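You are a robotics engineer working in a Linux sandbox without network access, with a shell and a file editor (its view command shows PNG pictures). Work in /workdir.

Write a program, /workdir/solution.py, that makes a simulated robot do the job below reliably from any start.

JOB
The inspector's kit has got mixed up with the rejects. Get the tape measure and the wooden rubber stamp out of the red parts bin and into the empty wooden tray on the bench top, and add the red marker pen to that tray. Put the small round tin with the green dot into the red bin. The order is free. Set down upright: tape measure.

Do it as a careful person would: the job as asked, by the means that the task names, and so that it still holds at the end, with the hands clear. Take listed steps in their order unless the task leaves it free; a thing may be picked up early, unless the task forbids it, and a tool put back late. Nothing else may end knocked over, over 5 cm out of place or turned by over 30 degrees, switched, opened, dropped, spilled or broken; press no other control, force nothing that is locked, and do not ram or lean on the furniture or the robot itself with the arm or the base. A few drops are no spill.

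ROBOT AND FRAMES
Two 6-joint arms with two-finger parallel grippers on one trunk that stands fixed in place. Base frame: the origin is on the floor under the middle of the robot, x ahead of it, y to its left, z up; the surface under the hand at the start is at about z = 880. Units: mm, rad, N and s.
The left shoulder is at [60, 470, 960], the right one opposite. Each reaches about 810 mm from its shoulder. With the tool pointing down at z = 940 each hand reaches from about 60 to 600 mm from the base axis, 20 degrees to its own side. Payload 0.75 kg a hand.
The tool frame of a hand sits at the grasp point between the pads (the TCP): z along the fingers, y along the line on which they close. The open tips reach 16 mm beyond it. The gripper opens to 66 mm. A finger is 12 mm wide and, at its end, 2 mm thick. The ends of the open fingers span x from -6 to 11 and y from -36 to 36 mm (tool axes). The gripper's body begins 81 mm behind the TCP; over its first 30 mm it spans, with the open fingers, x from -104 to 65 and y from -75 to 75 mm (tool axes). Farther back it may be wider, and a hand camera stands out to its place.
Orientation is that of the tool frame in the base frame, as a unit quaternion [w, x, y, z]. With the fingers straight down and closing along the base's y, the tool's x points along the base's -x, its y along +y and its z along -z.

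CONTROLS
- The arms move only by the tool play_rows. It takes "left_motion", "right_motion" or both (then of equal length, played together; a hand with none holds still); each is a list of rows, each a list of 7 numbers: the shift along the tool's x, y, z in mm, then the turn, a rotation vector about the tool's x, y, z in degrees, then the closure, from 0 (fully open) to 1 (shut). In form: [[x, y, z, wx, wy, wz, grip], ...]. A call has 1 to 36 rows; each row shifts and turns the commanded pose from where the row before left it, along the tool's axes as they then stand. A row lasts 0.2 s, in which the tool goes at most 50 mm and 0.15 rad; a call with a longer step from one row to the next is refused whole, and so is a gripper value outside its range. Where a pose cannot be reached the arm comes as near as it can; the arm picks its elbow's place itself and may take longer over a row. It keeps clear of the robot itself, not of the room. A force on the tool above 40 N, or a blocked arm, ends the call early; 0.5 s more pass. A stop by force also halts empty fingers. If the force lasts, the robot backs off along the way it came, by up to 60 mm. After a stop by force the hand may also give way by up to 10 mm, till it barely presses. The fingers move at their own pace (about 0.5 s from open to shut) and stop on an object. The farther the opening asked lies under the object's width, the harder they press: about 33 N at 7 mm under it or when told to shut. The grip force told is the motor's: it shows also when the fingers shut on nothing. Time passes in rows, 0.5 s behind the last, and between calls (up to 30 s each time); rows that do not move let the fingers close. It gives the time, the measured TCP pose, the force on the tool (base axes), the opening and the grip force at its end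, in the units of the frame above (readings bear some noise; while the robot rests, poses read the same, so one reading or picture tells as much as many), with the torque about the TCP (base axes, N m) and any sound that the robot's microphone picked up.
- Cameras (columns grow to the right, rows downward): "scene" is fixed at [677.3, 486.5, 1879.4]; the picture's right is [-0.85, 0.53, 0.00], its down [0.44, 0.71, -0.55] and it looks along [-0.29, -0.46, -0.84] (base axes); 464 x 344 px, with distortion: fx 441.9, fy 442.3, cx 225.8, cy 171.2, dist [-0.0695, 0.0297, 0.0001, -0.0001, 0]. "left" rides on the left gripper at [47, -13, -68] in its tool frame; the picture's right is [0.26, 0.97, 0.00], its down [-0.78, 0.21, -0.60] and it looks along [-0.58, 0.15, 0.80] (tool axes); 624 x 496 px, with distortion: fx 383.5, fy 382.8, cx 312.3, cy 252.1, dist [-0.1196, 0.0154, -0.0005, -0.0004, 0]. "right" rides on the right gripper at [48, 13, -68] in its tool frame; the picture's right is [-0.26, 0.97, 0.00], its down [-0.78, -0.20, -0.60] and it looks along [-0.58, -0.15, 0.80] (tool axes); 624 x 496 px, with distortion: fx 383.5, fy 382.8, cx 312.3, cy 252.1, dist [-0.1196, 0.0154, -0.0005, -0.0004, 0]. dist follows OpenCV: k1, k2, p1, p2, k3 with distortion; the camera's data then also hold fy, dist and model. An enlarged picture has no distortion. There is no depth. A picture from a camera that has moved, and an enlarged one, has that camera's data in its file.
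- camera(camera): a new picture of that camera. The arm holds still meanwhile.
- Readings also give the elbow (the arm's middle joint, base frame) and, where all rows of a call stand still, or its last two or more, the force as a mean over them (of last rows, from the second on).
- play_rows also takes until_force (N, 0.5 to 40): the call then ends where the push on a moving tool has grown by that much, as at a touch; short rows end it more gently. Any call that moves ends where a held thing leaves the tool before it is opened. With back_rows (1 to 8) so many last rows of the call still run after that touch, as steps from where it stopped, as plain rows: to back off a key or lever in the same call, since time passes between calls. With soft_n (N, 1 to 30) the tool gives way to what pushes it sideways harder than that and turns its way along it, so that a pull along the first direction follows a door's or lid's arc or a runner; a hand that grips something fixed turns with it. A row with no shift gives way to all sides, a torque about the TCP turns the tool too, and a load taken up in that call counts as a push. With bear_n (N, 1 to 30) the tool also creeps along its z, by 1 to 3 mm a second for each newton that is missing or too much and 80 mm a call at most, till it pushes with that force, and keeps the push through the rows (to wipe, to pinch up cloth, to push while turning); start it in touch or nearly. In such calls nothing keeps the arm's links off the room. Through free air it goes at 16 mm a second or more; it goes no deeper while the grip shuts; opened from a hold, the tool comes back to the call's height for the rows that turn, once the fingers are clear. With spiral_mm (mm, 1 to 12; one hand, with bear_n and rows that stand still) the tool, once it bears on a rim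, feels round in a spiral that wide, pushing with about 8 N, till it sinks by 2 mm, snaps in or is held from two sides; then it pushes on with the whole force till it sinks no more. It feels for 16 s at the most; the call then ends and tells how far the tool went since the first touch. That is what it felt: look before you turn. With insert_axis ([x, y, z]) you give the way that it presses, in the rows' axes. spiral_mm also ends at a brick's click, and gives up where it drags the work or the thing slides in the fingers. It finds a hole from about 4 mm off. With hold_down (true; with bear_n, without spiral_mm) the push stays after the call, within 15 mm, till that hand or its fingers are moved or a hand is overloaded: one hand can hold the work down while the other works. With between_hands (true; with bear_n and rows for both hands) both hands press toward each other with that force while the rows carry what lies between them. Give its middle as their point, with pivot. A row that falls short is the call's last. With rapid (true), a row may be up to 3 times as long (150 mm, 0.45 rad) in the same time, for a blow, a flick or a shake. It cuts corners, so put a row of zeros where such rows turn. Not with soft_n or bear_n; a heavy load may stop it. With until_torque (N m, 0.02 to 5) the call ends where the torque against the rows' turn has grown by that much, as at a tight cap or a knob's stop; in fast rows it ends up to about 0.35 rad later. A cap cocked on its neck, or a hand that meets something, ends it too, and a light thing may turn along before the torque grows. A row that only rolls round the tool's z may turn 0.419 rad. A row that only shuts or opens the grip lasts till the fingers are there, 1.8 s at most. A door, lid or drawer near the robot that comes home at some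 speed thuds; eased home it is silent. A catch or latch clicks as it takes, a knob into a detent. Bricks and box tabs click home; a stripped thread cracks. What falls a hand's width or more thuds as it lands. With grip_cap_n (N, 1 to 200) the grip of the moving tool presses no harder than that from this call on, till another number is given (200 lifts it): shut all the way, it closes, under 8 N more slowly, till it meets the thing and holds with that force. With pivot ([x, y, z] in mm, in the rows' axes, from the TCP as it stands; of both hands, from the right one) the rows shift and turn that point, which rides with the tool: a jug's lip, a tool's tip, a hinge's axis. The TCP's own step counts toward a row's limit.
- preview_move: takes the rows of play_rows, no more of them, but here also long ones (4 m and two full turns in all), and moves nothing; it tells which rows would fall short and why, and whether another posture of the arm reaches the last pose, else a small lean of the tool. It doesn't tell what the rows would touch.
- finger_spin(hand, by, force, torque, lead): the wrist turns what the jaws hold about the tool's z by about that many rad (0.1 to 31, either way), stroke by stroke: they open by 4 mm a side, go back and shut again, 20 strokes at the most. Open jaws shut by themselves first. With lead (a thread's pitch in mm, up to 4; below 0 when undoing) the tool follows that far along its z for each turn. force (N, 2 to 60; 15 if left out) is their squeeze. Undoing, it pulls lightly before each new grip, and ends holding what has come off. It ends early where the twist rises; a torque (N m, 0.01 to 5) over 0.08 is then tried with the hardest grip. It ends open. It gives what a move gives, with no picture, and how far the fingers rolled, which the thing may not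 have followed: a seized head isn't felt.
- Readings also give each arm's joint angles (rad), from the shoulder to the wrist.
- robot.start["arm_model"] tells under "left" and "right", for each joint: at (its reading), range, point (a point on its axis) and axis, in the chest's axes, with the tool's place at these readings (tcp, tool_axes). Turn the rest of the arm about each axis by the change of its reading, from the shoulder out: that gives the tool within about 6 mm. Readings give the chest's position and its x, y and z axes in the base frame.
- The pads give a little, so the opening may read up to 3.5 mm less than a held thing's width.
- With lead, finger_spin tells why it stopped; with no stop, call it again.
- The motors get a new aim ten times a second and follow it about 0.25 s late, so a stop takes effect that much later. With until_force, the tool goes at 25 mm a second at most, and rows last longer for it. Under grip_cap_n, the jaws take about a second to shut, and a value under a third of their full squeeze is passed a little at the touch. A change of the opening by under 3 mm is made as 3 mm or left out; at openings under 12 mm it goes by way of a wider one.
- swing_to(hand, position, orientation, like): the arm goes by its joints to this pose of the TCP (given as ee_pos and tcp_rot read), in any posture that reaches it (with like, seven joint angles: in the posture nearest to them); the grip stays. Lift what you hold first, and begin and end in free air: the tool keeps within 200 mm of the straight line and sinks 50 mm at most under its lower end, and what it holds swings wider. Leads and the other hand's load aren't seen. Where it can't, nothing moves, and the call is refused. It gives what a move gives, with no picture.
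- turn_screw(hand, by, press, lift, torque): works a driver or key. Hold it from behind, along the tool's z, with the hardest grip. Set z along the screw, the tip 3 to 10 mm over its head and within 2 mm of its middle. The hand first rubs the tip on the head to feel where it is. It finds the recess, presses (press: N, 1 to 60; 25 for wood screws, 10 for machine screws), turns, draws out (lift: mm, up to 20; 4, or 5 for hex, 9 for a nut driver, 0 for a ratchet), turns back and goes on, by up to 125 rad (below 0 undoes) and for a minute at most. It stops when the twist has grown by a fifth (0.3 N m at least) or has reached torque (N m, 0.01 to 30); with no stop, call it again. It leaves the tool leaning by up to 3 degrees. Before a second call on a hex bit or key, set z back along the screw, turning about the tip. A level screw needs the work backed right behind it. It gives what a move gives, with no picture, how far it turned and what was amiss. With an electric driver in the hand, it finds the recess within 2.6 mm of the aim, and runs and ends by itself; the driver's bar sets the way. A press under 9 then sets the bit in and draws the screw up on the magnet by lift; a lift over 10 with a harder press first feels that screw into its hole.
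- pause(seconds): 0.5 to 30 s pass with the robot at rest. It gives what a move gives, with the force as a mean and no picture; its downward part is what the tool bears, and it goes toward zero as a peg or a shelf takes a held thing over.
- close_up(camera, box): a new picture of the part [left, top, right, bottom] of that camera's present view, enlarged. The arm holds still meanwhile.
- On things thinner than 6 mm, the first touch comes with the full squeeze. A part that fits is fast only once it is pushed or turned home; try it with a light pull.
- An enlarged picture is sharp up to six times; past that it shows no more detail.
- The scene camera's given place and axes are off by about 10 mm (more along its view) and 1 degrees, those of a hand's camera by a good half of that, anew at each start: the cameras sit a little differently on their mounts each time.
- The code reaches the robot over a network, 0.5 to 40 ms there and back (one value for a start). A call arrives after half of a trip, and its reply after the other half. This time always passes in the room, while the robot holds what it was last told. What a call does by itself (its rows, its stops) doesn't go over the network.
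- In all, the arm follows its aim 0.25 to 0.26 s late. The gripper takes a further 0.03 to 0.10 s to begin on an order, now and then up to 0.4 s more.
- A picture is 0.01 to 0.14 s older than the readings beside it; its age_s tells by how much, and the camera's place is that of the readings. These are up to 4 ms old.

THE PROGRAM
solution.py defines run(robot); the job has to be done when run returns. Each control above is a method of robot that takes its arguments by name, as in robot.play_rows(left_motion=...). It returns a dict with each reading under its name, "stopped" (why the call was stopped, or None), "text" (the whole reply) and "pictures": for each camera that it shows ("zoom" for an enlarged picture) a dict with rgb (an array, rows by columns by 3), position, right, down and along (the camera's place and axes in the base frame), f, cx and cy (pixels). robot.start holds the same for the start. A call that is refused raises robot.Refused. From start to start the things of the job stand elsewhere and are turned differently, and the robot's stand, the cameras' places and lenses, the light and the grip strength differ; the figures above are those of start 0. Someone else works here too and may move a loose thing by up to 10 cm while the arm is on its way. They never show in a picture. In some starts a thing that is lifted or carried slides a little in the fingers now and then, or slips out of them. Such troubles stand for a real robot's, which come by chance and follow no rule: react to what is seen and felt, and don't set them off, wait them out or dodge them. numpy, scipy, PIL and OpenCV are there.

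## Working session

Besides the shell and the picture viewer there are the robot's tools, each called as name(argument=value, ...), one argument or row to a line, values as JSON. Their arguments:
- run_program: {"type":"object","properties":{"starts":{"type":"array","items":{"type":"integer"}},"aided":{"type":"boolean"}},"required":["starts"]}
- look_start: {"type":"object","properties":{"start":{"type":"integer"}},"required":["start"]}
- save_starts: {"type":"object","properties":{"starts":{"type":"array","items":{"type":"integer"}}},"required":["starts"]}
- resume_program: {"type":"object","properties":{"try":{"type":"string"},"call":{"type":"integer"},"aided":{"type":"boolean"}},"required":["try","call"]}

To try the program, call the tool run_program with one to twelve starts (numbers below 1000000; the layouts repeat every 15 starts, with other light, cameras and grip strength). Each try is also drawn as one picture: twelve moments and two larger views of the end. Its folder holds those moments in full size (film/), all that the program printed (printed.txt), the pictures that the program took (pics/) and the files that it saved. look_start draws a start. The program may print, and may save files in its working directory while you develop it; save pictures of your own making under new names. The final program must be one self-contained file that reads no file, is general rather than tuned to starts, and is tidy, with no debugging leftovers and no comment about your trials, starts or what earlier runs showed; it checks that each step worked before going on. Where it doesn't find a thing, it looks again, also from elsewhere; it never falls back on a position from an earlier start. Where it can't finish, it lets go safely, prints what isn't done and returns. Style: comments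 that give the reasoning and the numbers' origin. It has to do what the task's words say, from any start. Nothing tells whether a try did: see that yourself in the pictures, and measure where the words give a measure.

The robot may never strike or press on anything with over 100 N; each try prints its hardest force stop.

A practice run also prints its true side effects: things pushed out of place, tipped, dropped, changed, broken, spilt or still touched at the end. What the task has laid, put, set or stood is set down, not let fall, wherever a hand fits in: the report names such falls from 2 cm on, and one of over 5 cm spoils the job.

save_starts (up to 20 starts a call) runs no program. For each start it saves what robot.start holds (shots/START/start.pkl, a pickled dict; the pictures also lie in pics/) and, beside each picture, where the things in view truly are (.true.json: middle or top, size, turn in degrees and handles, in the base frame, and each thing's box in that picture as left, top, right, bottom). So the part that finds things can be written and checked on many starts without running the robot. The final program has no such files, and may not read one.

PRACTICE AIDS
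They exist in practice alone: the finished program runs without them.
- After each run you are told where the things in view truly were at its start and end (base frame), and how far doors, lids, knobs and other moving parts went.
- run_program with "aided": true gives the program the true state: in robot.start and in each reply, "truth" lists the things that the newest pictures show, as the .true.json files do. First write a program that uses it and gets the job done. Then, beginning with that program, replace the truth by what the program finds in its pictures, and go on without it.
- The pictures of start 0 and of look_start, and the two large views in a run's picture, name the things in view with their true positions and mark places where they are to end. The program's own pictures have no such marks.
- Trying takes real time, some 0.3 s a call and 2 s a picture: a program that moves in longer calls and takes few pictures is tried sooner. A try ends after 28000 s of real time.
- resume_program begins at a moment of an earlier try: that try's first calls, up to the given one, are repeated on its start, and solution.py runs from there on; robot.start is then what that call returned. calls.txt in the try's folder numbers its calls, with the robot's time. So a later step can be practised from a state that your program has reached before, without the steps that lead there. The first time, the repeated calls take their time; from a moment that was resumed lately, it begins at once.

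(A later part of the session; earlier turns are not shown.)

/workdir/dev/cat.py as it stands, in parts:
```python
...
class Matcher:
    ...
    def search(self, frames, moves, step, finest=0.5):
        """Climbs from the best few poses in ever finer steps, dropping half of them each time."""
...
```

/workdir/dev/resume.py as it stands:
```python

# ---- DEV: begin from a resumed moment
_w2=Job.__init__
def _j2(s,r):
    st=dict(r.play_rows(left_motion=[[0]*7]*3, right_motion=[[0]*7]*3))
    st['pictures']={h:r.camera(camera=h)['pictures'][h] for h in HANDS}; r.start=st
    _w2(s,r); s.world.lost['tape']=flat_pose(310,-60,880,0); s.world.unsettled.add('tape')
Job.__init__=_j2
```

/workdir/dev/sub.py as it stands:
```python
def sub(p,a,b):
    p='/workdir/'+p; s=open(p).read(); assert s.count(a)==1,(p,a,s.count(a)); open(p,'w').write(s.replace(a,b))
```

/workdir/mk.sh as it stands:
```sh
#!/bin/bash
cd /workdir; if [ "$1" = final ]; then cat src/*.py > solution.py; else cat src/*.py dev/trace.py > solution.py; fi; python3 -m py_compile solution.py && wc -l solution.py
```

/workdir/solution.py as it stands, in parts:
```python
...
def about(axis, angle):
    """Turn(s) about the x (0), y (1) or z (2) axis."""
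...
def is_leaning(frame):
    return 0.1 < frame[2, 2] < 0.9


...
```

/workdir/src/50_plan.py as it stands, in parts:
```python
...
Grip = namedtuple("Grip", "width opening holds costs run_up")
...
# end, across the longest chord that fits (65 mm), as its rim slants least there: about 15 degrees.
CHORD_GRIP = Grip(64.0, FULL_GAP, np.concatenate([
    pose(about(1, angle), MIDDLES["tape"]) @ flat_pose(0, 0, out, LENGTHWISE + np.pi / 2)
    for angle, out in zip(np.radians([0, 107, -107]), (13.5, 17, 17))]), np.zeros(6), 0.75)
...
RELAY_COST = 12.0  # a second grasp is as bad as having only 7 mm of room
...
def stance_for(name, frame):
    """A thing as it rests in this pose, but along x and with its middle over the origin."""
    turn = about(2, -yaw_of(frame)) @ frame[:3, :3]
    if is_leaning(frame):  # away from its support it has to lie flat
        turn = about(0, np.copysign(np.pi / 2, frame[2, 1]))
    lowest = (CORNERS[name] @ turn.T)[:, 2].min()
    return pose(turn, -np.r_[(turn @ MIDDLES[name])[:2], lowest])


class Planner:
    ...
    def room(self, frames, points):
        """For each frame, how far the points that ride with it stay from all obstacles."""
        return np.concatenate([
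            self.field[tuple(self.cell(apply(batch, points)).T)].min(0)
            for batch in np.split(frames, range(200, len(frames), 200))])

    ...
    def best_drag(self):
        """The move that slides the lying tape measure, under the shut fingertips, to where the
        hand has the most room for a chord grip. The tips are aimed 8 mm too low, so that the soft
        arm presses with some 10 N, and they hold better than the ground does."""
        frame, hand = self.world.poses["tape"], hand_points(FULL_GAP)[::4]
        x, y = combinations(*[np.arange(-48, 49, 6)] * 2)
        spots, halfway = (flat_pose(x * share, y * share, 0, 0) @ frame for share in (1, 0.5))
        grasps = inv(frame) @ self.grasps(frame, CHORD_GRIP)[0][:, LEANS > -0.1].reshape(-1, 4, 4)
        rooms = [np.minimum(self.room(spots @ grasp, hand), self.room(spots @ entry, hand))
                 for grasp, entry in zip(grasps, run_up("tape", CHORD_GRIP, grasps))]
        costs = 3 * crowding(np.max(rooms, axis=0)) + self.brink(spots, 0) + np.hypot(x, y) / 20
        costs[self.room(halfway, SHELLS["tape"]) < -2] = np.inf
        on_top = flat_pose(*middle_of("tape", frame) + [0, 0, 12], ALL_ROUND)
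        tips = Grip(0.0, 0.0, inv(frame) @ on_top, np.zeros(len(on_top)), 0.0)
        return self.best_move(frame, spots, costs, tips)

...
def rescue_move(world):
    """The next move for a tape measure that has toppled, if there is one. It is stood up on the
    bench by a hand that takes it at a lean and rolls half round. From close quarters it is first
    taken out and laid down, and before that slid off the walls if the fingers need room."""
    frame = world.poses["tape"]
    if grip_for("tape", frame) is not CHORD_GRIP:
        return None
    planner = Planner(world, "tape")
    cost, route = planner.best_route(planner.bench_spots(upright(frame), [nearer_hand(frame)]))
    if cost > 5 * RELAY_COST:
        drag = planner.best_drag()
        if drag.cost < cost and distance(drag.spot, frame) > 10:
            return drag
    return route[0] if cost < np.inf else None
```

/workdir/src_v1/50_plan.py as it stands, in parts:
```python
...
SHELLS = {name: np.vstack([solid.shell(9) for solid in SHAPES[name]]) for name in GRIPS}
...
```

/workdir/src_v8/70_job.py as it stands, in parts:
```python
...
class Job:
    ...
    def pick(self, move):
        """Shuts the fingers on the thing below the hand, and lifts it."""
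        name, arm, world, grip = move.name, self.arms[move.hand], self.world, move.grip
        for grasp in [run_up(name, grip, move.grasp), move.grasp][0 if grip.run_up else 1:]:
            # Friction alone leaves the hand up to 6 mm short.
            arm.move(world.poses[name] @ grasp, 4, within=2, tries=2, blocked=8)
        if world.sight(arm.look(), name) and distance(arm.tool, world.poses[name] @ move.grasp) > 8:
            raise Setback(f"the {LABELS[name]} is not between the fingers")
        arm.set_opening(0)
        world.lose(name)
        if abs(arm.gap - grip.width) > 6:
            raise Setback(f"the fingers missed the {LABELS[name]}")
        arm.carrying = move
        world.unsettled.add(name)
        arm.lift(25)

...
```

```bash
cd /workdir; grep "===\|SETBACK\|opening left 0" runs/042_start244/trace.txt | cut -c1-125; echo; sed -n '1,/^\[8[0-9]\]/p' runs/043_start300/trace.txt | grep -v "sight pen\|sight stamp\|sight tin\|landmarks" | cut -c1-150 | sed -n '14,90p'
```

```text
[27] === PICK tape left cost 1 z29 spot [453.6 289.8 897.5]
[38] opening left 0 -> 62.8 24.1
[39] === PUT left
[59] === PICK tape left cost 7 z47 spot [466.1 303.5 880. ]
[68] opening left 0 -> 64.8 24.2
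[69] === PUT left
[87] === PICK tape left cost 10 z35 spot [342.7 -96.9 889. ]
[95] opening left 0 -> 32.0 24.1
[96] === PUT left
[114] === PICK tin left cost 4 z7 spot [417.8  80.2 884. ]
[124] opening left 0 -> 49.8 24.1
[125] SETBACK reach the tin slipped out of the fingers
[131] === PICK tin left cost 8 z7 spot [419.   80.3 884. ]
[139] opening left 0 -> 49.8 24.1
[140] === PUT left
[164] === END

[11] look right [ 327.6 -457.1 1148.9] yaw72 lean-0 side-2 gap 66.0 n=1 med=0.00 bin [423.7  65.5] 2 tray [ 458.4 -101.9] 2
[11]    sight tape [315.8 -79.8 912.3] -97 tilt 55 q0.00 s0.00 FOUND q1.84
[11]    missing stamp
[11]    missing tin
[12] move left [ 343.7   85.5 1151.2] yaw-0 lean5 side-6 err [ 0.8 -1.5  1.4] 0.4deg calls 1 gap 65.7 F [-16.  24. -19.]
[13] move left [ 343.7   85.5 1135. ] yaw-0 lean3 side-4 err [-1.1  0.5  0.9] 0.2deg calls 1 gap 65.7 F [-4.  6. -2.]
[14] look left [ 349.4   88.1 1134.8] yaw-1 lean3 side-4 gap 65.7 n=1 med=0.00 bin [418.8  67.1] -0 tray [ 452.6 -101.7] 2
[14] === PICK tape right cost 10 z47 spot [ 433.4 -232.9  880. ]
[15] move left [ 349.4   88.1 1150. ] yaw-2 lean5 side-6 err [ 1.5  0.7 -3.5] 0.7deg calls 1 gap 65.7 F [ 14. -20.  13.]
[16] move left [ 320.  430. 1150.] yaw-75 lean0 side0 err [-1.3  0.  -1.2] 0.7deg calls 1 gap 65.7 F [13. -3.  8.]
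[18] move right [ 339.   -82.6 1149.9] yaw-6 lean4 side7 err [ 2.6 -1.1  0.7] 0.2deg calls 2 gap 66.0 F [-16. -22. -20.]
[20] move right [339.  -82.6 991.9] yaw-7 lean0 side0 err [ 0.  -0.1 -1. ] 0.3deg calls 2 gap 66.0 F [14. 20.  5.]
[21] look right [334.1 -81.1 991. ] yaw-7 lean-1 side-0 gap 66.0 n=1 med=0.00 bin [421.3  68.5] 0 tray [ 454.4 -100.5] 1
[21]    sight tape [312.3 -76.3 912.3] -92 tilt 55 q2.12 s0.86 FOUND q2.17
[22] move right [335.6 -77.  991.9] yaw-2 lean-0 side-0 err [ 0.4 -0.7 -0.9] 0.2deg calls 1 gap 66.0 F [-12. -18.  -5.]
[23] look right [336.3 -77.8 991.2] yaw-2 lean0 side0 gap 66.0 n=1 med=0.00 bin [421.1  68.4] 0 tray [ 454.5 -100.8] 1
[23]    sight tape [312.8 -76.4 912.3] -90 tilt 55 q2.07 s0.83 FOUND q2.05
[24] opening right 66.0 -> 66.0 0.0
[26] move right [336.1 -76.5 950.9] yaw-0 lean0 side0 err [ 0.4 -0.5 -1.2] 0.2deg calls 2 gap 66.0 F [3. 4. 6.]
[27] move right [336.1 -76.5 936.9] yaw-0 lean0 side-0 err [-0.5  0.3  0.9] 0.3deg calls 1 gap 66.0 F [2. 4. 7.]
[28]    TRUTH tape [305.0, -75.0, 912.0] -89.0 56 880.0
[29]    TRUTH tape [303.0, -73.0, 912.0] -89.0 58 880.0
[29] move right [327.8 -76.5 931.1] yaw-0 lean0 side0 err [-0.7  0.9 -0.5] 0.2deg calls 2 gap 66.0 F [-11. -17.   0.]
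[30] look right [327.5 -75.  930.2] yaw0 lean0 side-0 gap 66.0 n=1 med=0.00 bin [421.5  68.4] 0 tray [ 455.3 -100.9] 1
[30]    sight tape [308.8 -75.1 912.3] -88 tilt 55 q2.05 s0.90 FOUND q2.02
[31]    TRUTH tape [276.0, -65.0, 896.0] -61.0 90 880.0
[31]    TRUTH pen [448.0, -119.0, 898.0] -179.0 0 889.0
[31]    TRUTH tray [452.0, -99.0, 893.0] 91.0 0 880.0
[31] opening right 0 -> 0.0 20.1
[31] SETBACK pick the fingers missed the tape measure
[32] opening right 16.0 -> 15.9 0.1
[33] move right [327.4 -72.4 995.1] yaw0 lean0 side0 err [-1.3  1.  -2.9] 0.6deg calls 1 gap 15.9 F [-3. -2. -9.]
[34] opening right 66.0 -> 66.0 0.0
[35] move right [ 326.6  -70.7 1135. ] yaw1 lean3 side4 err [-1.1 -0.4 -1. ] 0.2deg calls 1 gap 66.0 F [-1. -0. -9.]
[36] move right [ 260.  -96. 1135.] yaw0 lean0 side0 err [2.8 0.3 2.2] 0.8deg calls 1 gap 66.0 F [11. 22. 14.]
[37] look right [ 262.3  -96.  1137. ] yaw-0 lean1 side0 gap 66.0 n=1 med=0.00 bin [421.  68.] 0 tray [ 454.7 -101.2] 1
[37]    sight tape [279.7 -66.4 897.5] -61 tilt 90 q1.30 s1.00 FOUND q1.52
[37] === PICK tape right cost 6 z29 spot [ 380.4 -247.1  897.5]
[38] move right [ 251.1  -38.6 1137. ] yaw135 lean-34 side-14 err [-2.8 -0.1  0.7] 0.5deg calls 1 gap 66.0 F [ -5. -29. -16.]
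[39] move right [251.1 -38.6 958.4] yaw136 lean-40 side-0 err [-0.7 -1.9  0.8] 0.7deg calls 1 gap 66.0 F [2. 5. 7.]
[40] look right [249.4 -38.8 957.9] yaw136 lean-40 side-1 gap 66.0 n=1 med=0.00 bin [422.1  68.9] 0 tray [ 456.3 -100. ] 1
[40]    sight tape [279.9 -62.8 897.5] -58 tilt 90 q1.03 s1.00 
[41] opening right 66.0 -> 66.0 0.0
[42] move right [249.8 -36.6 917.4] yaw139 lean-40 side-0 err [-0.1  1.4  0.8] 0.1deg calls 1 gap 66.0 F [1. 6. 5.]
[43] move right [249.8 -36.6 903.4] yaw139 lean-40 side-0 err [-0.3 -0.6  0.2] 0.1deg calls 1 gap 66.0 F [0. 6. 5.]
[44]    TRUTH tape [279.0, -65.0, 896.0] -59.0 90 880.0
[44] move right [259.4 -45.  903.4] yaw139 lean-40 side-0 err [ 0.6  1.2 -0.7] 0.2deg calls 1 gap 66.0 F [ 3. 23. -2.]
[45] look right [260.  -44.1 902.6] yaw139 lean-40 side0 gap 66.0 n=1 med=0.00 bin [422.1  69. ] 0 tray [456.2 -99.9] 1
[45]    sight tape [280.5 -65.6 897.5] -48 tilt 90 q1.63 s0.89 FOUND q1.68
[46]    TRUTH tape [281.0, -64.0, 896.0] -60.0 90 880.0
[46] opening right 0 -> 61.5 33.1
[47]    TRUTH tape [281.0, -66.0, 914.0] -60.0 91 897.0 | held-model [-1. -1. -1.] tilt 91 gap 61.5
[47] move right [261.4 -45.1 928.5] yaw139 lean-40 side0 err [ 0.3 -1.6 -7.3] 1.0deg calls 1 gap 61.5 F [  0.  -1. -13.]
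[47] === PUT right
[48] STOPPED stopped in row 9 (right hand): the held thing left the tool; the commanded pose is now the measured one
[48] TEXT heard: thud, thud
[48]    TRUTH tape [168.0, -104.0, 81.0] 66.0 169 40.0 | held-model [-115.  -40. -941.] tilt 91 gap 0.0
[48] SETBACK reach the tape measure slipped out of the fingers
[49]    TRUTH tape [19.0, -366.0, 35.0] 11.0 112 -11.0
[49] opening right 16.0 -> 15.9 0.1
[50]    TRUTH tape [13.0, -367.0, 34.0] 14.0 101 -8.0
[50] move right [ 262.6  -46.5 1092.5] yaw139 lean-40 side1 err [ 0.4 -0.2 -2.5] 0.3deg calls 1 gap 15.9 F [ -7. -30. -14.]
[51] opening right 66.0 -> 66.0 0.0
[52] move right [ 263.7  -46.3 1135. ] yaw139 lean-37 side-9 err [-2.5 -0.1 -0.8] 0.3deg calls 1 gap 66.0 F [ 6. 24. 10.]
[53] move right [ 260.  -102.2 1135. ] yaw0 lean0 side0 err [5.6 2.2 1. ] 0.8deg calls 1 gap 66.0 F [11. 18. 11.]
[54] look right [ 265.6 -100.1 1136. ] yaw1 lean1 side0 gap 66.0 n=1 med=0.00 bin [421.9  69. ] 0 tray [ 455.9 -100. ] 1
[54]    missing tape
[55] move right [ 265.6 -100.1 1150. ] yaw1 lean1 side0 err [ 0.2 -0.5 -1.3] 0.2deg calls 1 gap 66.0 F [-11. -20. -17.]
[56] move right [ 320. -450. 1150.] yaw75 lean0 side0 err [ 3.4 -2.4 -4.6] 1.6deg calls 1 gap 66.0 F [-10.   1. -10.]
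[57] move left [ 320.  430. 1150.] yaw-75 lean0 side0 err [-0.7  0.  -1.8] 0.1deg calls 1 gap 65.7 F [-10.   3. -12.]
[58] look left [ 319.3  430.  1148.3] yaw-75 lean0 side0 gap 65.7 n=1 med=0.00 bin [422.4  68.9] 0 tray [ 456.2 -100.2] 1
[58]    missing tape
[59] move right [ 320. -450. 1150.] yaw75 lean0 side0 err [ 0.6 -0.2  1.6] 0.4deg calls 1 gap 66.0 F [ 4. -1. -4.]
[60] look right [ 320.9 -450.4 1151.8] yaw75 lean-0 side-0 gap 66.0 n=1 med=0.00 bin [422.6  69. ] 0 tray [456.2 -99.8] 1
[60]    missing tape
[61] move left [ 342.6   89.  1148.3] yaw-0 lean4 side-6 err [ 2.1 -2.1  2.1] 0.4deg calls 1 gap 65.7 F [ -9.  14. -11.]
[62] move left [ 342.6   89.  1135. ] yaw-0 lean2 side-3 err [-2.2 -0.1 -1.3] 0.3deg calls 1 gap 65.7 F [ 18. -26.  19.]
```

```bash
cd /workdir; python3 - <<'E'
import glob,re
rows=[]
for f in sorted(glob.glob('runs/03[679]*/trace.txt')):
    s=int(re.search(r'start(\d+)',f)[1]); seq=[]
    for l in open(f):
        if 'slipped' in l and 'SETBACK' in l: seq.append('SLIP')
        m=re.search(r'PICK (tape|stamp) (\w+) cost (\d+) z(\d+) spot \[(.*)\]',l)
        if m:
            x,y,z=map(float,m[5].split()); seq.append(f"{m[1]}/{m[2][0]}{m[3]}"+(f"->bench({x:.0f},{y:.0f})" if z<885 else ''))
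    rows.append((s%15,s,' '.join(seq[:6])))
for r in sorted(rows): print(*r)
E
```

```text
0 240 tape/l19->bench(286,-68) tape/r12 stamp/l25
0 300 tape/l19->bench(288,-67) tape/r12 stamp/l14->bench(291,-66) stamp/r2
1 241 stamp/l5 tape/l2->bench(484,365) tape/l7
2 242 stamp/l13 tape/l1->bench(372,284) tape/l9
3 243 tape/l2->bench(368,234) tape/l15 stamp/l2->bench(400,204) stamp/l11
4 244 tape/l1->bench(391,216) stamp/l36 tape/l11 SLIP tape/l11 tape/l2
5 230 tape/l7 stamp/l11
5 245 tape/l7 stamp/l13
6 246 tape/l4->bench(373,224) tape/l8 stamp/l8
7 247 tape/l4 stamp/l6
8 248 tape/l1->bench(385,291) tape/l6 stamp/l8
9 249 stamp/l5 tape/l1->bench(366,274) tape/l7
9 309 tape/l2->bench(381,287) tape/l6 stamp/l6
11 236 stamp/l2->bench(402,190) stamp/l6 tape/l18->bench(283,-65) tape/r1 SLIP
11 236 stamp/l2->bench(403,204) stamp/l6 tape/l18->bench(282,-66) tape/r1
12 237 tape/l2->bench(372,233) tape/l9 stamp/l57
13 238 tape/l2->bench(376,287) tape/l5 stamp/l4
14 239 stamp/l2->bench(405,194) stamp/l6 tape/l14->bench(315,-61) tape/l14->bench(332,-76) tape/r4
```

```bash
cd /workdir; PYTHONPATH=dev python3 - <<'E'
from sub import sub
f='src/50_plan.py'
sub(f,'''    if is_leaning(frame):  # away from its support it has to lie flat
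        turn = about(0, np.copysign(np.pi / 2, frame[2, 1]))
''','')
sub(f,'CHORD_GRIP = Grip(64.0,','CHORD_GRIP = Grip(65.0,')
sub(f,'''        costs[self.room(halfway, SHELLS["tape"]) < -2] = np.inf
''','''        costs[self.room(halfway, SHELLS["tape"]) < -2] = np.inf
        costs[np.hypot(x, y) < 11 * is_leaning(frame)] = np.inf  # it only sinks flat if it slides
''')
sub(f,'''    if cost > 5 * RELAY_COST:
''','''    cost += 10 * RELAY_COST * is_leaning(frame)  # it would slide away from under the fingers
    if cost > 5 * RELAY_COST:
''')
sub('src/70_job.py','''        if abs(arm.gap - grip.width) > 6:
''','''        if abs(arm.gap - grip.width) > (2.5 if grip is CHORD_GRIP else 6):  # short chords slip
''')
E
awk 'length>100{print FILENAME": "FNR}' src/*.py; ./mk.sh && cat dev/resume.py >> solution.py
```

```text
1877 solution.py
```

resume_program(
  try="038_start300",
  call=101,
  aided=true,
)

```text
start 300: the program ran to its end; ended at 815 s after 263 calls; force stops 1, the hardest at 40 N; side effects: none; picture: runs/044_start300/film.png
truly, at the start (base frame, mm): tape measure middle [380.0, 70.0, 917.0], turned -90.0 degrees; wooden tray top [449.0, -99.0, 884.0], turned 91.0 degrees; rubber stamp middle [465.0, 70.0, 923.0], turned -90.0 degrees; marker pen middle [453.0, -427.0, 889.0], turned 83.0 degrees; green-dot desiccant tin middle [296.0, 277.0, 887.0], turned -125.0 degrees; bench scale tare button middle [561.0, 370.0, 944.0], slid to -0.0 (shut 0.0, open 2.0); brass cartridge middle [592.0, -560.0, 893.0], turned 3.0 degrees; brass cartridge middle [614.0, -560.0, 893.0], turned 3.0 degrees; right bench drawer middle [399.0, -450.0, 752.0], slid to 0.0 (shut 0.0, open 360.0); left bench drawer middle [399.0,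 450.0, 752.0], slid to 0.0 (shut 0.0, open 360.0); brass cartridge middle [592.0, -300.0, 897.0], turned 3.0 degrees; metal frame middle [700.0, -300.0, 1045.0], turned -90.0 degrees; brass cartridge middle [635.0, -560.0, 893.0], turned 3.0 degrees; lot card middle [600.0, 640.0, 881.0], turned -90.0 degrees; brass cartridge middle [614.0, -300.0, 897.0], turned 3.0 degrees; brass cartridge middle [657.0, -560.0, 893.0], turned 3.0 degrees
truly, at the end (base frame, mm): tape measure middle [402.0, -75.0, 922.0], turned 1.0 degrees; wooden tray top [456.0, -99.0, 884.0], turned 90.0 degrees; rubber stamp middle [487.0, -76.0, 928.0], turned 175.0 degrees; marker pen middle [452.0, -119.0, 898.0], turned -179.0 degrees; green-dot desiccant tin middle [413.0, 49.0, 891.0], turned -104.0 degrees; reject bin top [420.0, 70.0, 884.0], turned -90.0 degrees; bench scale tare button middle [561.0, 370.0, 944.0], slid to -0.0 (shut 0.0, open 2.0); brass cartridge middle [592.0, -300.0, 897.0], turned 3.0 degrees; brass cartridge middle [592.0, -560.0, 893.0], turned 3.0 degrees; brass cartridge middle [614.0, -560.0, 893.0], turned 3.0 degrees; left bench drawer middle [399.0, 450.0, 752.0], slid to 0.0 (shut 0.0, open 360.0); right bench drawer middle [399.0, -450.0, 752.0], slid to 0.0 (shut 0.0, open 360.0); metal frame middle [700.0, -300.0, 1045.0], turned -90.0 degrees; brass cartridge middle [614.0, -300.0, 897.0], turned 3.0 degrees; brass cartridge middle [635.0, -300.0, 897.0], turned 3.0 degrees; brass cartridge middle [635.0, -560.0, 893.0], turned 3.0 degrees
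truly, parts that move: bench scale tare button slides from 0 (shut) to 2 (open) mm: -0 at the start, -0 to -0 on the way, -0 at the end; right bench drawer slides from 0 (shut) to 360 (open) mm: 0 at the start, 0 to 0 on the way, 0 at the end; left bench drawer slides from 0 (shut) to 360 (open) mm: 0 at the start, 0 to 0 on the way, 0 at the end
the tape measure lies otherwise than planned for
the tape measure lies otherwise than planned for
the tape measure lies otherwise than planned for
the tin is not between the fingers
the tin lies otherwise than planned for
```

```bash
cd /workdir; grep "===\|SETBACK\|TRUTH tape\|sight tape\|missing tape\|opening right 0" runs/044_start300/trace.txt | grep -v held | cut -c1-125 | head -42; grep "===\|SETBACK\|TRUTH tin\|sight tin\|missing tin" runs/044_start300/trace.txt | grep -v held | grep -i "tin" | cut -c1-125 | tail -16
```

```text
[1]    TRUTH tape [306.0, -74.0, 913.0] -89.0 54 880.0
[11]    sight tape [314.  -80.9 912.3] -106 tilt 55 q-0.05 s0.03 FOUND q1.67
[14] === PICK tape right cost 3 z47 spot [ 345.7 -232.7  880. ]
[21]    sight tape [312.5 -76.3 912.3] -91 tilt 55 q1.49 s1.00 FOUND q1.97
[21] SETBACK home_in the tape measure lies otherwise than planned for
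[21] === PICK tape right cost 22 z40 spot [ 267.1 -111.9  893.1]
[22] opening right 0 -> 0.0 25.7
[26]    sight tape [314.5 -76.  912.3] -89 tilt 55 q2.23 s0.91 FOUND q2.26
[27] opening right 0.0 -> 0.0 25.8
[29]    TRUTH tape [304.0, -73.0, 912.0] -89.0 57 880.0
[29] === DRAG
[30]    TRUTH tape [293.0, -82.0, 896.0] -92.0 90 880.0
[36]    sight tape [298.8 -83.8 897.5] -92 tilt 90 q1.47 s1.00 FOUND q1.97
[36] === PICK tape right cost 38 z29 spot [ 382.2 -246.4  897.5]
[40]    sight tape [298.1 -85.1 897.5] 90 tilt 90 q1.32 s0.98 FOUND q1.47
[40] SETBACK home_in the tape measure lies otherwise than planned for
[40] === PICK tape right cost 20 z47 spot [ 382.8 -247.3  897.5]
[45]    sight tape [299.1 -84.7 897.5] 87 tilt 90 q1.84 s1.00 FOUND q1.89
[45] SETBACK home_in the tape measure lies otherwise than planned for
[45] === PICK tape right cost 16 z29 spot [ 413.5 -246.6  897.5]
[49]    sight tape [299.1 -84.9 897.5] 88 tilt 90 q1.87 s1.00 FOUND q1.86
[54]    sight tape [299.6 -84.8 897.5] 87 tilt 90 q2.02 s1.00 FOUND q2.06
[55]    TRUTH tape [293.0, -81.0, 896.0] -92.0 90 880.0
[55] opening right 0 -> 65.1 30.9
[56] === PUT right
[71]    TRUTH tape [377.0, -241.0, 896.0] 90.0 90 880.0
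[72]    TRUTH tape [378.0, -241.0, 896.0] 90.0 90 880.0
[75]    sight tape [ 383.3 -242.4  897.5] -96 tilt 90 q1.40 s1.00 
[75] === PICK tape right cost 4 z47 spot [ 333.3 -232.8  880. ]
[79]    sight tape [ 378.4 -243.8  897.5] -91 tilt 90 q1.53 s1.00 
[81]    sight tape [ 378.4 -244.2  897.5] -90 tilt 90 q1.50 s1.00 
[88]    TRUTH tape [379.0, -242.0, 896.0] 88.0 90 880.0
[90]    sight tape [ 381.4 -245.9  897.5] -87 tilt 90 q1.23 s0.91 
[91]    TRUTH tape [380.0, -241.0, 896.0] 88.0 90 880.0
[91] opening right 0 -> 64.8 33.3
[92] === PUT right
[108]    TRUTH tape [331.0, -227.0, 913.0] 90.0 0 880.0
[109]    TRUTH tape [331.0, -227.0, 913.0] 90.0 1 880.0
[112] === PICK tape right cost 4 z35 spot [406.4 -78.4 889. ]
[115]    sight tape [ 335.4 -229.1  913.5] -91 tilt 0 q1.91 s1.00 
[119]    sight tape [ 335.4 -228.6  913.5] -93 tilt 0 q1.96 s0.99 
[120]    TRUTH tape [332.0, -227.0, 913.0] 90.0 1 880.0
[11]    missing tin
[14]    sight tin [294.5 276.5 887. ] 0 tilt 0 q1.97 s0.71 FOUND q1.97
[211] === PICK tin left cost 3 z7 spot [419.8  52.1 884. ]
[217]    sight tin [303.  275.5 887. ] 0 tilt 0 q1.79 s1.00 
[219]    sight tin [303.  275.5 887. ] 0 tilt 0 q1.80 s1.00 
[224]    sight tin [303. 275. 887.] 0 tilt 180 q-0.00 s1.00 FOUND q0.78
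[224] SETBACK pick the tin is not between the fingers
[224] === PICK tin left cost 8 z7 spot [395.8  92.1 898. ]
[228]    sight tin [301.  275.5 887. ] 0 tilt 0 q0.56 s0.99 FOUND q1.98
[228] SETBACK home_in the tin lies otherwise than planned for
[228] === PICK tin left cost 11 z7 spot [419.8  52.1 884. ]
[231]    sight tin [303. 275. 887.] 0 tilt 0 q1.75 s1.00 
[235]    sight tin [302. 275. 887.] 0 tilt 0 q1.78 s1.00 
[236]    TRUTH tin [296.0, 278.0, 887.0] -126.0 0 880.0
[251]    sight tin [421.   48.1 891. ] 30 tilt 0 q1.33 s1.00 
[255]    sight tin [419.4  47.9 891. ] 30 tilt 0 q1.39 s1.00 
```

```bash
cd /workdir; ./mk.sh && cat dev/exp2.py >> solution.py; echo '[["tape","up",110],["tape","across",45],["tape","across",90],["tape","across",130],["tape","up",130],["tape","across",110]]' > /tmp/drops.json
```

```text
1877 solution.py
```

run_program(
  starts=[245,247,242,230,248,246],
  aided=true,
)

```text
start 245: the program ran to its end; ended at 451 s after 184 calls; force stops 0; side effects: tape measure tipped; tape measure was dropped, not set down; picture: runs/045_start245/film.png
truly, at the start (base frame, mm): tape measure middle [430.0, 120.0, 917.0], turned -90.0 degrees; wooden tray top [418.0, -54.0, 884.0], turned 95.0 degrees; rubber stamp middle [515.0, 120.0, 923.0], turned -90.0 degrees; marker pen middle [497.0, -292.0, 889.0], turned -57.0 degrees; green-dot desiccant tin middle [374.0, 389.0, 887.0], turned -42.0 degrees; reject bin middle [470.0, 120.0, 942.0], turned -90.0 degrees; empty wooden tray middle [418.0, -54.0, 893.0], turned 95.0 degrees; brass cartridge middle [642.0, -510.0, 893.0], turned 3.0 degrees; right bench drawer middle [449.0, -400.0, 752.0], slid to 0.0 (shut 0.0, open 360.0)
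truly, at the end (base frame, mm): tape measure middle [383.0, 175.0, 917.0], turned -81.0 degrees; wooden tray top [418.0, -54.0, 884.0], turned 95.0 degrees; rubber stamp middle [346.0, -25.0, 928.0], turned -170.0 degrees; marker pen middle [422.0, -77.0, 898.0], turned 6.0 degrees; green-dot desiccant tin middle [481.0, 118.0, 891.0], turned -80.0 degrees; reject bin top [465.0, 139.0, 884.0], turned -97.0 degrees; bench scale tare button middle [611.0, 420.0, 944.0], slid to -0.0 (shut 0.0, open 2.0); reject bin middle [465.0, 139.0, 942.0], turned -97.0 degrees; brass cartridge middle [642.0, -510.0, 893.0], turned 3.0 degrees; right bench drawer middle [449.0, -400.0, 752.0], slid to 0.0 (shut 0.0, open 360.0); left bench drawer middle [449.0, 500.0, 752.0], slid to 0.0 (shut 0.0, open 360.0); brass cartridge middle [664.0, -510.0, 893.0], turned 3.0 degrees; brass cartridge middle [642.0, -250.0, 897.0], turned 3.0 degrees; brass cartridge middle [685.0, -510.0, 893.0], turned 3.0 degrees
truly, parts that move: right bench drawer slides from 0 (shut) to 360 (open) mm: 0 at the start, 0 to 0 on the way, 0 at the end; bench scale tare button slides from 0 (shut) to 2 (open) mm: -0 at the start, -0 to -0 on the way, -0 at the end; left bench drawer slides from 0 (shut) to 360 (open) mm: 0 at the start, 0 to 0 on the way, 0 at the end
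staged drop ['tape', 'across', 90]
the tape measure slipped out of the fingers
the tape measure lies otherwise than planned for
Not done: the tape measure was not seen in its place in the tray.

start 247: the program ran to its end; ended at 328 s after 167 calls; force stops 0; side effects: none; picture: runs/045_start247/film.png
truly, at the start (base frame, mm): tape measure middle [380.0, 170.0, 917.0], turned -90.0 degrees; wooden tray top [420.0, -30.0, 884.0], turned -90.0 degrees; rubber stamp middle [465.0, 170.0, 923.0], turned -90.0 degrees; marker pen middle [364.0, -209.0, 889.0], turned -143.0 degrees; green-dot desiccant tin middle [350.0, 334.0, 887.0], turned 89.0 degrees; reject bin top [420.0, 170.0, 884.0], turned -90.0 degrees; reject bin middle [420.0, 170.0, 942.0], turned -90.0 degrees; brass cartridge middle [592.0, -460.0, 893.0], turned 3.0 degrees; empty wooden tray middle [420.0, -30.0, 893.0], turned -90.0 degrees; brass cartridge middle [614.0, -460.0, 893.0], turned 3.0 degrees; brass cartridge middle [635.0, -460.0, 893.0], turned 3.0 degrees; brass cartridge middle [657.0, -460.0, 893.0], turned 3.0 degrees; brass cartridge middle [614.0, -660.0, 893.0], turned 3.0 degrees; brass cartridge middle [592.0, -660.0, 893.0], turned 3.0 degrees
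truly, at the end (base frame, mm): tape measure middle [351.0, -5.0, 922.0], turned 1.0 degrees; wooden tray top [420.0, -31.0, 884.0], turned -90.0 degrees; rubber stamp middle [435.0, -3.0, 928.0], turned -163.0 degrees; marker pen middle [413.0, -51.0, 898.0], turned 180.0 degrees; green-dot desiccant tin middle [422.0, 144.0, 891.0], turned 134.0 degrees; reject bin top [414.0, 170.0, 884.0], turned -90.0 degrees; reject bin middle [414.0, 170.0, 942.0], turned -90.0 degrees; brass cartridge middle [592.0, -460.0, 893.0], turned 3.0 degrees; brass cartridge middle [614.0, -460.0, 893.0], turned 3.0 degrees; brass cartridge middle [635.0, -460.0, 893.0], turned 3.0 degrees; right bench drawer middle [399.0, -350.0, 752.0], slid to 0.0 (shut 0.0, open 360.0); left bench drawer middle [399.0, 550.0, 752.0], slid to 0.0 (shut 0.0, open 360.0); brass cartridge middle [657.0, -460.0, 893.0], turned 3.0 degrees; brass cartridge middle [592.0, -200.0, 897.0], turned 3.0 degrees; brass cartridge middle [678.0, -460.0, 893.0], turned 3.0 degrees; lot 2208 steel can middle [696.0, 310.0, 971.0], turned 90.0 degrees
truly, parts that move: left bench drawer slides from 0 (shut) to 360 (open) mm: 0 at the start, 0 to 0 on the way, 0 at the end; bench scale tare button slides from 0 (shut) to 2 (open) mm: -0 at the start, -0 to -0 on the way, -0 at the end; right bench drawer slides from 0 (shut) to 360 (open) mm: 0 at the start, 0 to 0 on the way, 0 at the end
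staged drop ['tape', 'up', 110]
the tape measure slipped out of the fingers

start 242: the program ran to its end; ended at 386 s after 215 calls; force stops 4, the hardest at 40 N; side effects: none; picture: runs/045_start242/film.png
truly, at the start (base frame, mm): tape measure middle [380.0, 120.0, 917.0], turned -90.0 degrees; wooden tray top [395.0, -69.0, 884.0], turned 76.0 degrees; rubber stamp middle [465.0, 120.0, 923.0], turned -90.0 degrees; marker pen middle [305.0, -327.0, 889.0], turned -4.0 degrees; green-dot desiccant tin middle [329.0, 369.0, 887.0], turned -78.0 degrees; reject bin middle [420.0, 120.0, 942.0], turned -90.0 degrees; brass cartridge middle [592.0, -510.0, 893.0], turned 3.0 degrees; empty wooden tray middle [395.0, -69.0, 893.0], turned 76.0 degrees; brass cartridge middle [614.0, -510.0, 893.0], turned 3.0 degrees; right bench drawer middle [399.0, -400.0, 752.0], slid to 0.0 (shut 0.0, open 360.0); bench scale tare button middle [561.0, 420.0, 944.0], slid to -0.0 (shut 0.0, open 2.0); brass cartridge middle [635.0, -510.0, 893.0], turned 3.0 degrees; brass cartridge middle [592.0, -250.0, 897.0], turned 3.0 degrees; brass cartridge middle [657.0, -510.0, 893.0], turned 3.0 degrees
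truly, at the end (base frame, mm): tape measure middle [431.0, -58.0, 922.0], turned -13.0 degrees; wooden tray top [395.0, -68.0, 884.0], turned 76.0 degrees; rubber stamp middle [349.0, -26.0, 928.0], turned 168.0 degrees; marker pen middle [382.0, -91.0, 898.0], turned -13.0 degrees; green-dot desiccant tin middle [428.0, 138.0, 891.0], turned 16.0 degrees; reject bin top [420.0, 120.0, 884.0], turned -90.0 degrees; bench scale tare button middle [561.0, 420.0, 944.0], slid to -0.0 (shut 0.0, open 2.0); brass cartridge middle [592.0, -510.0, 893.0], turned 3.0 degrees; brass cartridge middle [614.0, -510.0, 893.0], turned 3.0 degrees; reject bin middle [420.0, 120.0, 942.0], turned -90.0 degrees; right bench drawer middle [399.0, -400.0, 752.0], slid to 0.0 (shut 0.0, open 360.0); brass cartridge middle [592.0, -250.0, 897.0], turned 3.0 degrees; left bench drawer middle [399.0, 500.0, 752.0], slid to 0.0 (shut 0.0, open 360.0); brass cartridge middle [635.0, -510.0, 893.0], turned 3.0 degrees; brass cartridge middle [657.0, -510.0, 893.0], turned 3.0 degrees; metal frame middle [700.0, -250.0, 1045.0], turned -90.0 degrees
truly, parts that move: right bench drawer slides from 0 (shut) to 360 (open) mm: 0 at the start, 0 to 0 on the way, 0 at the end; bench scale tare button slides from 0 (shut) to 2 (open) mm: -0 at the start, -0 to -0 on the way, -0 at the end; left bench drawer slides from 0 (shut) to 360 (open) mm: 0 at the start, 0 to 0 on the way, 0 at the end
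staged drop ['tape', 'across', 130]
the tape measure slipped out of the fingers
the tin lies otherwise than planned for

start 230: the program ran to its end; ended at 730 s after 240 calls; force stops 0; side effects: tape measure tipped; tape measure was dropped, not set down; picture: runs/045_start230/film.png
truly, at the start (base frame, mm): tape measure middle [430.0, 120.0, 917.0], turned -90.0 degrees; wooden tray top [418.0, -54.0, 884.0], turned 95.0 degrees; rubber stamp middle [515.0, 120.0, 923.0], turned -90.0 degrees; marker pen middle [497.0, -292.0, 889.0], turned -57.0 degrees; green-dot desiccant tin middle [374.0, 389.0, 887.0], turned -42.0 degrees; reject bin top [470.0, 120.0, 884.0], turned -90.0 degrees; reject bin middle [470.0, 120.0, 942.0], turned -90.0 degrees; empty wooden tray middle [418.0, -54.0, 893.0], turned 95.0 degrees; brass cartridge middle [642.0, -510.0, 893.0], turned 3.0 degrees; right bench drawer middle [449.0, -400.0, 752.0], slid to 0.0 (shut 0.0, open 360.0)
truly, at the end (base frame, mm): tape measure middle [438.0, 121.0, 900.0], turned 88.0 degrees; wooden tray top [419.0, -53.0, 884.0], turned 95.0 degrees; rubber stamp middle [349.0, -32.0, 928.0], turned -152.0 degrees; marker pen middle [430.0, -75.0, 898.0], turned 6.0 degrees; green-dot desiccant tin middle [514.0, 81.0, 891.0], turned -163.0 degrees; reject bin top [469.0, 117.0, 884.0], turned -91.0 degrees; bench scale tare button middle [611.0, 420.0, 944.0], slid to -0.0 (shut 0.0, open 2.0); brass cartridge middle [642.0, -510.0, 893.0], turned 3.0 degrees; right bench drawer middle [449.0, -400.0, 752.0], slid to 0.0 (shut 0.0, open 360.0); reject bin middle [469.0, 117.0, 942.0], turned -91.0 degrees; left bench drawer middle [449.0, 500.0, 752.0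], slid to 0.0 (shut 0.0, open 360.0); brass cartridge middle [664.0, -510.0, 893.0], turned 3.0 degrees; brass cartridge middle [642.0, -250.0, 897.0], turned 3.0 degrees; brass cartridge middle [685.0, -510.0, 893.0], turned 3.0 degrees
truly, parts that move: right bench drawer slides from 0 (shut) to 360 (open) mm: 0 at the start, 0 to 0 on the way, 0 at the end; bench scale tare button slides from 0 (shut) to 2 (open) mm: -0 at the start, -0 to -0 on the way, -0 at the end; left bench drawer slides from 0 (shut) to 360 (open) mm: 0 at the start, 0 to 0 on the way, 0 at the end
staged drop ['tape', 'across', 45]
the tape measure slipped out of the fingers
the tape measure lies otherwise than planned for
the tape measure lies otherwise than planned for
the tape measure is not where it was
the tape measure lies otherwise than planned for
the tape measure lies otherwise than planned for
the tape measure lies otherwise than planned for
the tape measure lies otherwise than planned for
the tape measure lies otherwise than planned for
the tape measure lies otherwise than planned for
the tape measure lies otherwise than planned for
the tape measure lies otherwise than planned for
the tape measure lies otherwise than planned for
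the tape measure lies otherwise than planned for
the tape measure lies otherwise than planned for
the tape measure is not where it was
Not done: the tape measure was not seen in its place in the tray.

start 248: the program ran to its end; ended at 363 s after 179 calls; force stops 0; side effects: tape measure tipped; picture: runs/045_start248/film.png
truly, at the start (base frame, mm): tape measure middle [380.0, 120.0, 917.0], turned -90.0 degrees; wooden tray top [420.0, -80.0, 884.0], turned -90.0 degrees; rubber stamp middle [465.0, 120.0, 923.0], turned -90.0 degrees; marker pen middle [473.0, -350.0, 889.0], turned -158.0 degrees; green-dot desiccant tin middle [472.0, 265.0, 887.0], turned -83.0 degrees; reject bin top [420.0, 120.0, 884.0], turned -90.0 degrees; reject bin middle [420.0, 120.0, 942.0], turned -90.0 degrees; empty wooden tray middle [420.0, -80.0, 893.0], turned -90.0 degrees
truly, at the end (base frame, mm): tape measure middle [439.0, -55.0, 922.0], turned 176.0 degrees; wooden tray top [420.0, -80.0, 884.0], turned -90.0 degrees; rubber stamp middle [353.0, -53.0, 928.0], turned -173.0 degrees; marker pen middle [415.0, -101.0, 898.0], turned 180.0 degrees; green-dot desiccant tin middle [416.0, 85.0, 891.0], turned -98.0 degrees; reject bin top [420.0, 120.0, 884.0], turned -90.0 degrees; bench scale tare button middle [561.0, 420.0, 944.0], slid to -0.0 (shut 0.0, open 2.0); brass cartridge middle [592.0, -510.0, 893.0], turned 3.0 degrees; brass cartridge middle [614.0, -510.0, 893.0], turned 3.0 degrees; reject bin middle [420.0, 120.0, 942.0], turned -90.0 degrees; left bench drawer middle [399.0, 500.0, 752.0], slid to 0.0 (shut 0.0, open 360.0); right bench drawer middle [399.0, -400.0, 752.0], slid to 0.0 (shut 0.0, open 360.0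); brass cartridge middle [635.0, -510.0, 893.0], turned 3.0 degrees; brass cartridge middle [592.0, -250.0, 897.0], turned 3.0 degrees; brass cartridge middle [657.0, -510.0, 893.0], turned 3.0 degrees; metal frame middle [700.0, -250.0, 1045.0], turned -90.0 degrees
truly, parts that move: right bench drawer slides from 0 (shut) to 360 (open) mm: 0 at the start, 0 to 0 on the way, 0 at the end; bench scale tare button slides from 0 (shut) to 2 (open) mm: -0 at the start, -0 to -0 on the way, -0 at the end; left bench drawer slides from 0 (shut) to 360 (open) mm: 0 at the start, 0 to 0 on the way, 0 at the end; can lid turns from 0 (shut) to 103 (open) degrees: 103 at the start, 103 to 103 on the way, 103 at the end
the marker pen is not between the fingers
the marker pen is not where it was
staged drop ['tape', 'across', 110]
the tape measure slipped out of the fingers

start 246: the program ran to its end; ended at 399 s after 195 calls; force stops 0; side effects: none; picture: runs/045_start246/film.png
truly, at the start (base frame, mm): tape measure middle [380.0, 70.0, 917.0], turned -90.0 degrees; wooden tray top [357.0, -126.0, 884.0], turned 77.0 degrees; rubber stamp middle [465.0, 70.0, 923.0], turned -90.0 degrees; marker pen middle [413.0, -321.0, 889.0], turned 81.0 degrees; green-dot desiccant tin middle [378.0, 352.0, 887.0], turned -130.0 degrees; reject bin top [420.0, 70.0, 884.0], turned -90.0 degrees; bench scale tare button middle [561.0, 370.0, 944.0], slid to -0.0 (shut 0.0, open 2.0); brass cartridge middle [592.0, -560.0, 893.0], turned 3.0 degrees; brass cartridge middle [614.0, -560.0, 893.0], turned 3.0 degrees; left bench drawer middle [399.0, 450.0, 752.0], slid to 0.0 (shut 0.0, open 360.0); right bench drawer middle [399.0, -450.0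, 752.0], slid to 0.0 (shut 0.0, open 360.0); brass cartridge middle [592.0, -300.0, 897.0], turned 3.0 degrees; metal frame middle [700.0, -300.0, 1045.0], turned -90.0 degrees; lot card middle [600.0, 640.0, 881.0], turned -90.0 degrees; brass cartridge middle [635.0, -560.0, 893.0], turned 3.0 degrees; empty wooden tray middle [357.0, -126.0, 893.0], turned 77.0 degrees
truly, at the end (base frame, mm): tape measure middle [372.0, -112.0, 922.0], turned -12.0 degrees; wooden tray top [357.0, -126.0, 884.0], turned 77.0 degrees; rubber stamp middle [301.0, -69.0, 928.0], turned 164.0 degrees; marker pen middle [344.0, -144.0, 898.0], turned 167.0 degrees; green-dot desiccant tin middle [403.0, 43.0, 891.0], turned 109.0 degrees; reject bin top [420.0, 70.0, 884.0], turned -90.0 degrees; bench scale tare button middle [561.0, 370.0, 944.0], slid to -0.0 (shut 0.0, open 2.0); brass cartridge middle [592.0, -300.0, 897.0], turned 3.0 degrees; brass cartridge middle [592.0, -560.0, 893.0], turned 3.0 degrees; brass cartridge middle [614.0, -560.0, 893.0], turned 3.0 degrees; right bench drawer middle [399.0, -450.0, 752.0], slid to 0.0 (shut 0.0, open 360.0); metal frame middle [700.0, -300.0, 1045.0], turned -90.0 degrees; brass cartridge middle [614.0, -300.0, 897.0], turned 3.0 degrees; empty wooden tray middle [357.0, -126.0, 893.0], turned 77.0 degrees; brass cartridge middle [635.0, -300.0, 897.0], turned 3.0 degrees; brass cartridge middle [635.0, -560.0, 893.0], turned 3.0 degrees
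truly, parts that move: bench scale tare button slides from 0 (shut) to 2 (open) mm: -0 at the start, -0 to -0 on the way, -0 at the end; left bench drawer slides from 0 (shut) to 360 (open) mm: 0 at the start, 0 to 0 on the way, 0 at the end; right bench drawer slides from 0 (shut) to 360 (open) mm: 0 at the start, 0 to 0 on the way, 0 at the end
the marker pen is not between the fingers
staged drop ['tape', 'up', 130]
the tape measure slipped out of the fingers
```

```bash
cd /workdir; for r in 230 245 248; do echo "#### $r"; sed -n '/STAGED/,$p' runs/045_start$r/trace.txt | grep "===\|SETBACK\|TRUTH tape\|sight tape\|missing tape\|TRUTH bin" | grep -v held | cut -c1-105 | head -$([ $r = 230 ] && echo 44 || echo 16); done
```

```text
#### 230
[68] SETBACK reach the tape measure slipped out of the fingers
[74]    sight tape [385.9 154.5 901.5] -92 tilt 90 q1.99 s0.80 FOUND q2.34
[74] === PICK tape left cost 57 z34 spot [394.4 137.4 901.5]
[78]    sight tape [388.6 154.9 901.5] -92 tilt 90 q2.17 s0.40 FOUND q1.82
[80] === DRAG
[81]    TRUTH tape [429.0, 132.0, 900.0] 90.0 90 884.0
[81]    TRUTH bin [469.0, 117.0, 942.0] -91.0 0 880.0
[87]    sight tape [410.8 135.  917.5] 89 tilt 0 q1.95 s1.00 FOUND q2.00
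[87] === PICK tape left cost 16 z39 spot [346.  -25.6 889. ]
[90]    sight tape [427.  135.3 917.5] -177 tilt 0 q1.26 s0.80 FOUND q1.39
[90] SETBACK home_in the tape measure lies otherwise than planned for
[90] === PICK tape left cost 87 z49 spot [346.  -25.5 889. ]
[95]    sight tape [427.1 134.7 901.5] 90 tilt 90 q1.27 s1.00 FOUND q2.08
[95] SETBACK home_in the tape measure lies otherwise than planned for
[95] === PICK tape left cost 25 z29 spot [457.  300.5 897.5]
[100] SETBACK home_in the tape measure is not where it was
[103]    sight tape [411.3 134.5 917.5] -90 tilt 0 q1.92 s1.00 FOUND q1.93
[103] === PICK tape left cost 27 z39 spot [346.5 -26.  889. ]
[106]    sight tape [426.8 134.5 901.5] -91 tilt 90 q1.56 s0.99 FOUND q2.03
[106] SETBACK home_in the tape measure lies otherwise than planned for
[106] === PICK tape left cost 31 z34 spot [399.3 123.  901.5]
[110]    sight tape [430.2 135.5 917.5] -90 tilt 0 q1.77 s0.72 FOUND q2.22
[110] SETBACK home_in the tape measure lies otherwise than planned for
[113] === PICK tape left cost 32 z35 spot [346.5 -26.1 889. ]
[116]    sight tape [426.8 133.2 901.5] 94 tilt 90 q1.72 s0.84 FOUND q2.01
[116] SETBACK home_in the tape measure lies otherwise than planned for
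[116] === PICK tape left cost 46 z34 spot [399.4 118.8 901.5]
[120]    sight tape [427.8 144.3 916.3] -25 tilt 55 q1.86 s0.72 FOUND q2.05
[120] SETBACK home_in the tape measure lies otherwise than planned for
[123] === PICK tape left cost 26 z40 spot [445.4 151.2 897.1]
[127]    sight tape [421.8 138.5 917.5] -60 tilt 0 q1.33 s0.75 FOUND q1.80
[127] SETBACK home_in the tape measure lies otherwise than planned for
[130] === PICK tape left cost 32 z35 spot [347.2 -34.3 889. ]
[133]    sight tape [428.5 137.5 917.5] -98 tilt 0 q1.42 s0.59 FOUND q1.86
[133] SETBACK home_in the tape measure lies otherwise than planned for
[133] === PICK tape left cost 34 z39 spot [346.7 -26.4 889. ]
[137]    sight tape [427.  134.2 901.5] -91 tilt 90 q1.17 s1.00 FOUND q1.92
[137] SETBACK home_in the tape measure lies otherwise than planned for
[137] === PICK tape left cost 62 z34 spot [399.5 122.7 901.5]
[141]    sight tape [430.8 136.  917.5] -92 tilt 0 q1.78 s0.73 FOUND q2.21
[141] SETBACK home_in the tape measure lies otherwise than planned for
[144] === PICK tape left cost 42 z39 spot [346.7 -26.4 889. ]
[147]    sight tape [427.8 134.2 901.5] 90 tilt 90 q1.59 s1.00 FOUND q1.93
[147] SETBACK home_in the tape measure lies otherwise than planned for
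#### 245
[75] SETBACK reach the tape measure slipped out of the fingers
[86]    missing tape
[89]    sight tape [375.7 191.  917.5] -75 tilt 0 q2.22 s0.93 FOUND q2.22
[89] === PICK stamp left cost 3 z46 spot [343.9 -23.6 889. ]
[104] === PUT left
[127]    sight tape [376.1 192.1 917.5] -77 tilt 0 q1.92 s0.97 FOUND q1.95
[129]    sight tape [380.1 170.4 917.5] -85 tilt 0 q2.17 s0.62 FOUND q2.06
[131]    sight tape [376.8 180.  916.3] -71 tilt 55 q1.81 s0.76 FOUND q2.07
[131] === PICK tape left cost 9 z40 spot [450.8 158.7 897.1]
[136]    sight tape [384.2 177.5 917.5] 99 tilt 0 q1.49 s0.64 FOUND q2.00
[136] SETBACK home_in the tape measure lies otherwise than planned for
[142]    sight tape [377.7 186.5 917.5] 101 tilt 0 q1.86 s1.00 FOUND q2.06
[144]    sight tape [380.9 167.4 917.5] 96 tilt 0 q2.12 s0.66 FOUND q2.15
[147]    sight tape [376.5 182.8 916.3] -72 tilt 55 q1.80 s0.76 FOUND q2.19
[147] === PICK tin left cost 4 z7 spot [475.8 124.2 884. ]
[157] === PUT left
#### 248
[75] SETBACK reach the tape measure slipped out of the fingers
[81]    sight tape [368.8 359.  913.5] -91 tilt 0 q1.43 s1.00 FOUND q1.43
[81] === PICK tape left cost 5 z35 spot [428.1 -50.  889. ]
[84]    sight tape [366.8 358.  913.5] -86 tilt 0 q1.67 s1.00 FOUND q1.69
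[86]    sight tape [366.8 358.  913.5] -83 tilt 0 q1.51 s1.00 FOUND q1.55
[90]    sight tape [365.8 358.  913.5] -85 tilt 0 q1.54 s0.97 FOUND q1.55
[91]    TRUTH tape [371.0, 350.0, 914.0] 88.0 103 871.0
[92] === PUT left
[112]    TRUTH tape [439.0, -55.0, 922.0] 176.0 111 876.0
[115]    sight tape [442.9 -50.1 922.5] -1 tilt 0 q2.04 s1.00 
[115] === PICK stamp left cost 6 z46 spot [356.9 -51.9 889. ]
[125] === PUT left
[129]    sight tape [441.5 -50.9 922.5] 2 tilt 0 q1.75 s0.65 
[144]    sight tape [440.6 -50.9 922.5] 2 tilt 0 q1.95 s1.00 
[144] === PICK tin left cost 10 z8 spot [414.8  92.9 884. ]
[154] === PUT left
```

```bash
cd /workdir; python3 - <<'E'
import cv2,numpy as np
L=[(230,87),(230,100),(230,110),(230,116),(245,89),(245,131),(245,136),(245,142),(248,81),(248,84),(248,90),(248,115)]
ims=[cv2.resize(cv2.imread(f'runs/045_start{r}/ov/{n:04d}.jpg'),(374,298),interpolation=cv2.INTER_AREA) for r,n in L]
cv2.imwrite('viz/m.jpg',np.vstack([np.hstack(ims[i:i+4]) for i in range(0,12,4)]))
E
grep "TRUTH tape" runs/045_start245/trace.txt | tail -1;  grep "TRUTH tape" runs/045_start248/trace.txt | sed -n '/^\[7[0-9]\]/p' | tail -2
```

```text
[74]    TRUTH tape [383.0, 175.0, 917.0] -81.0 163 875.0 | held-model [   6.  131. -178.] tilt 20 gap 43.5
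[74]    TRUTH tape [373.0, 358.0, 915.0] 90.0 94 877.0 | held-model [   3.   68. -167.] tilt 1 gap 43.8
[75]    TRUTH tape [372.0, 350.0, 914.0] 88.0 103 871.0 | held-model [   2.   58. -168.] tilt 0 gap 0.0
```

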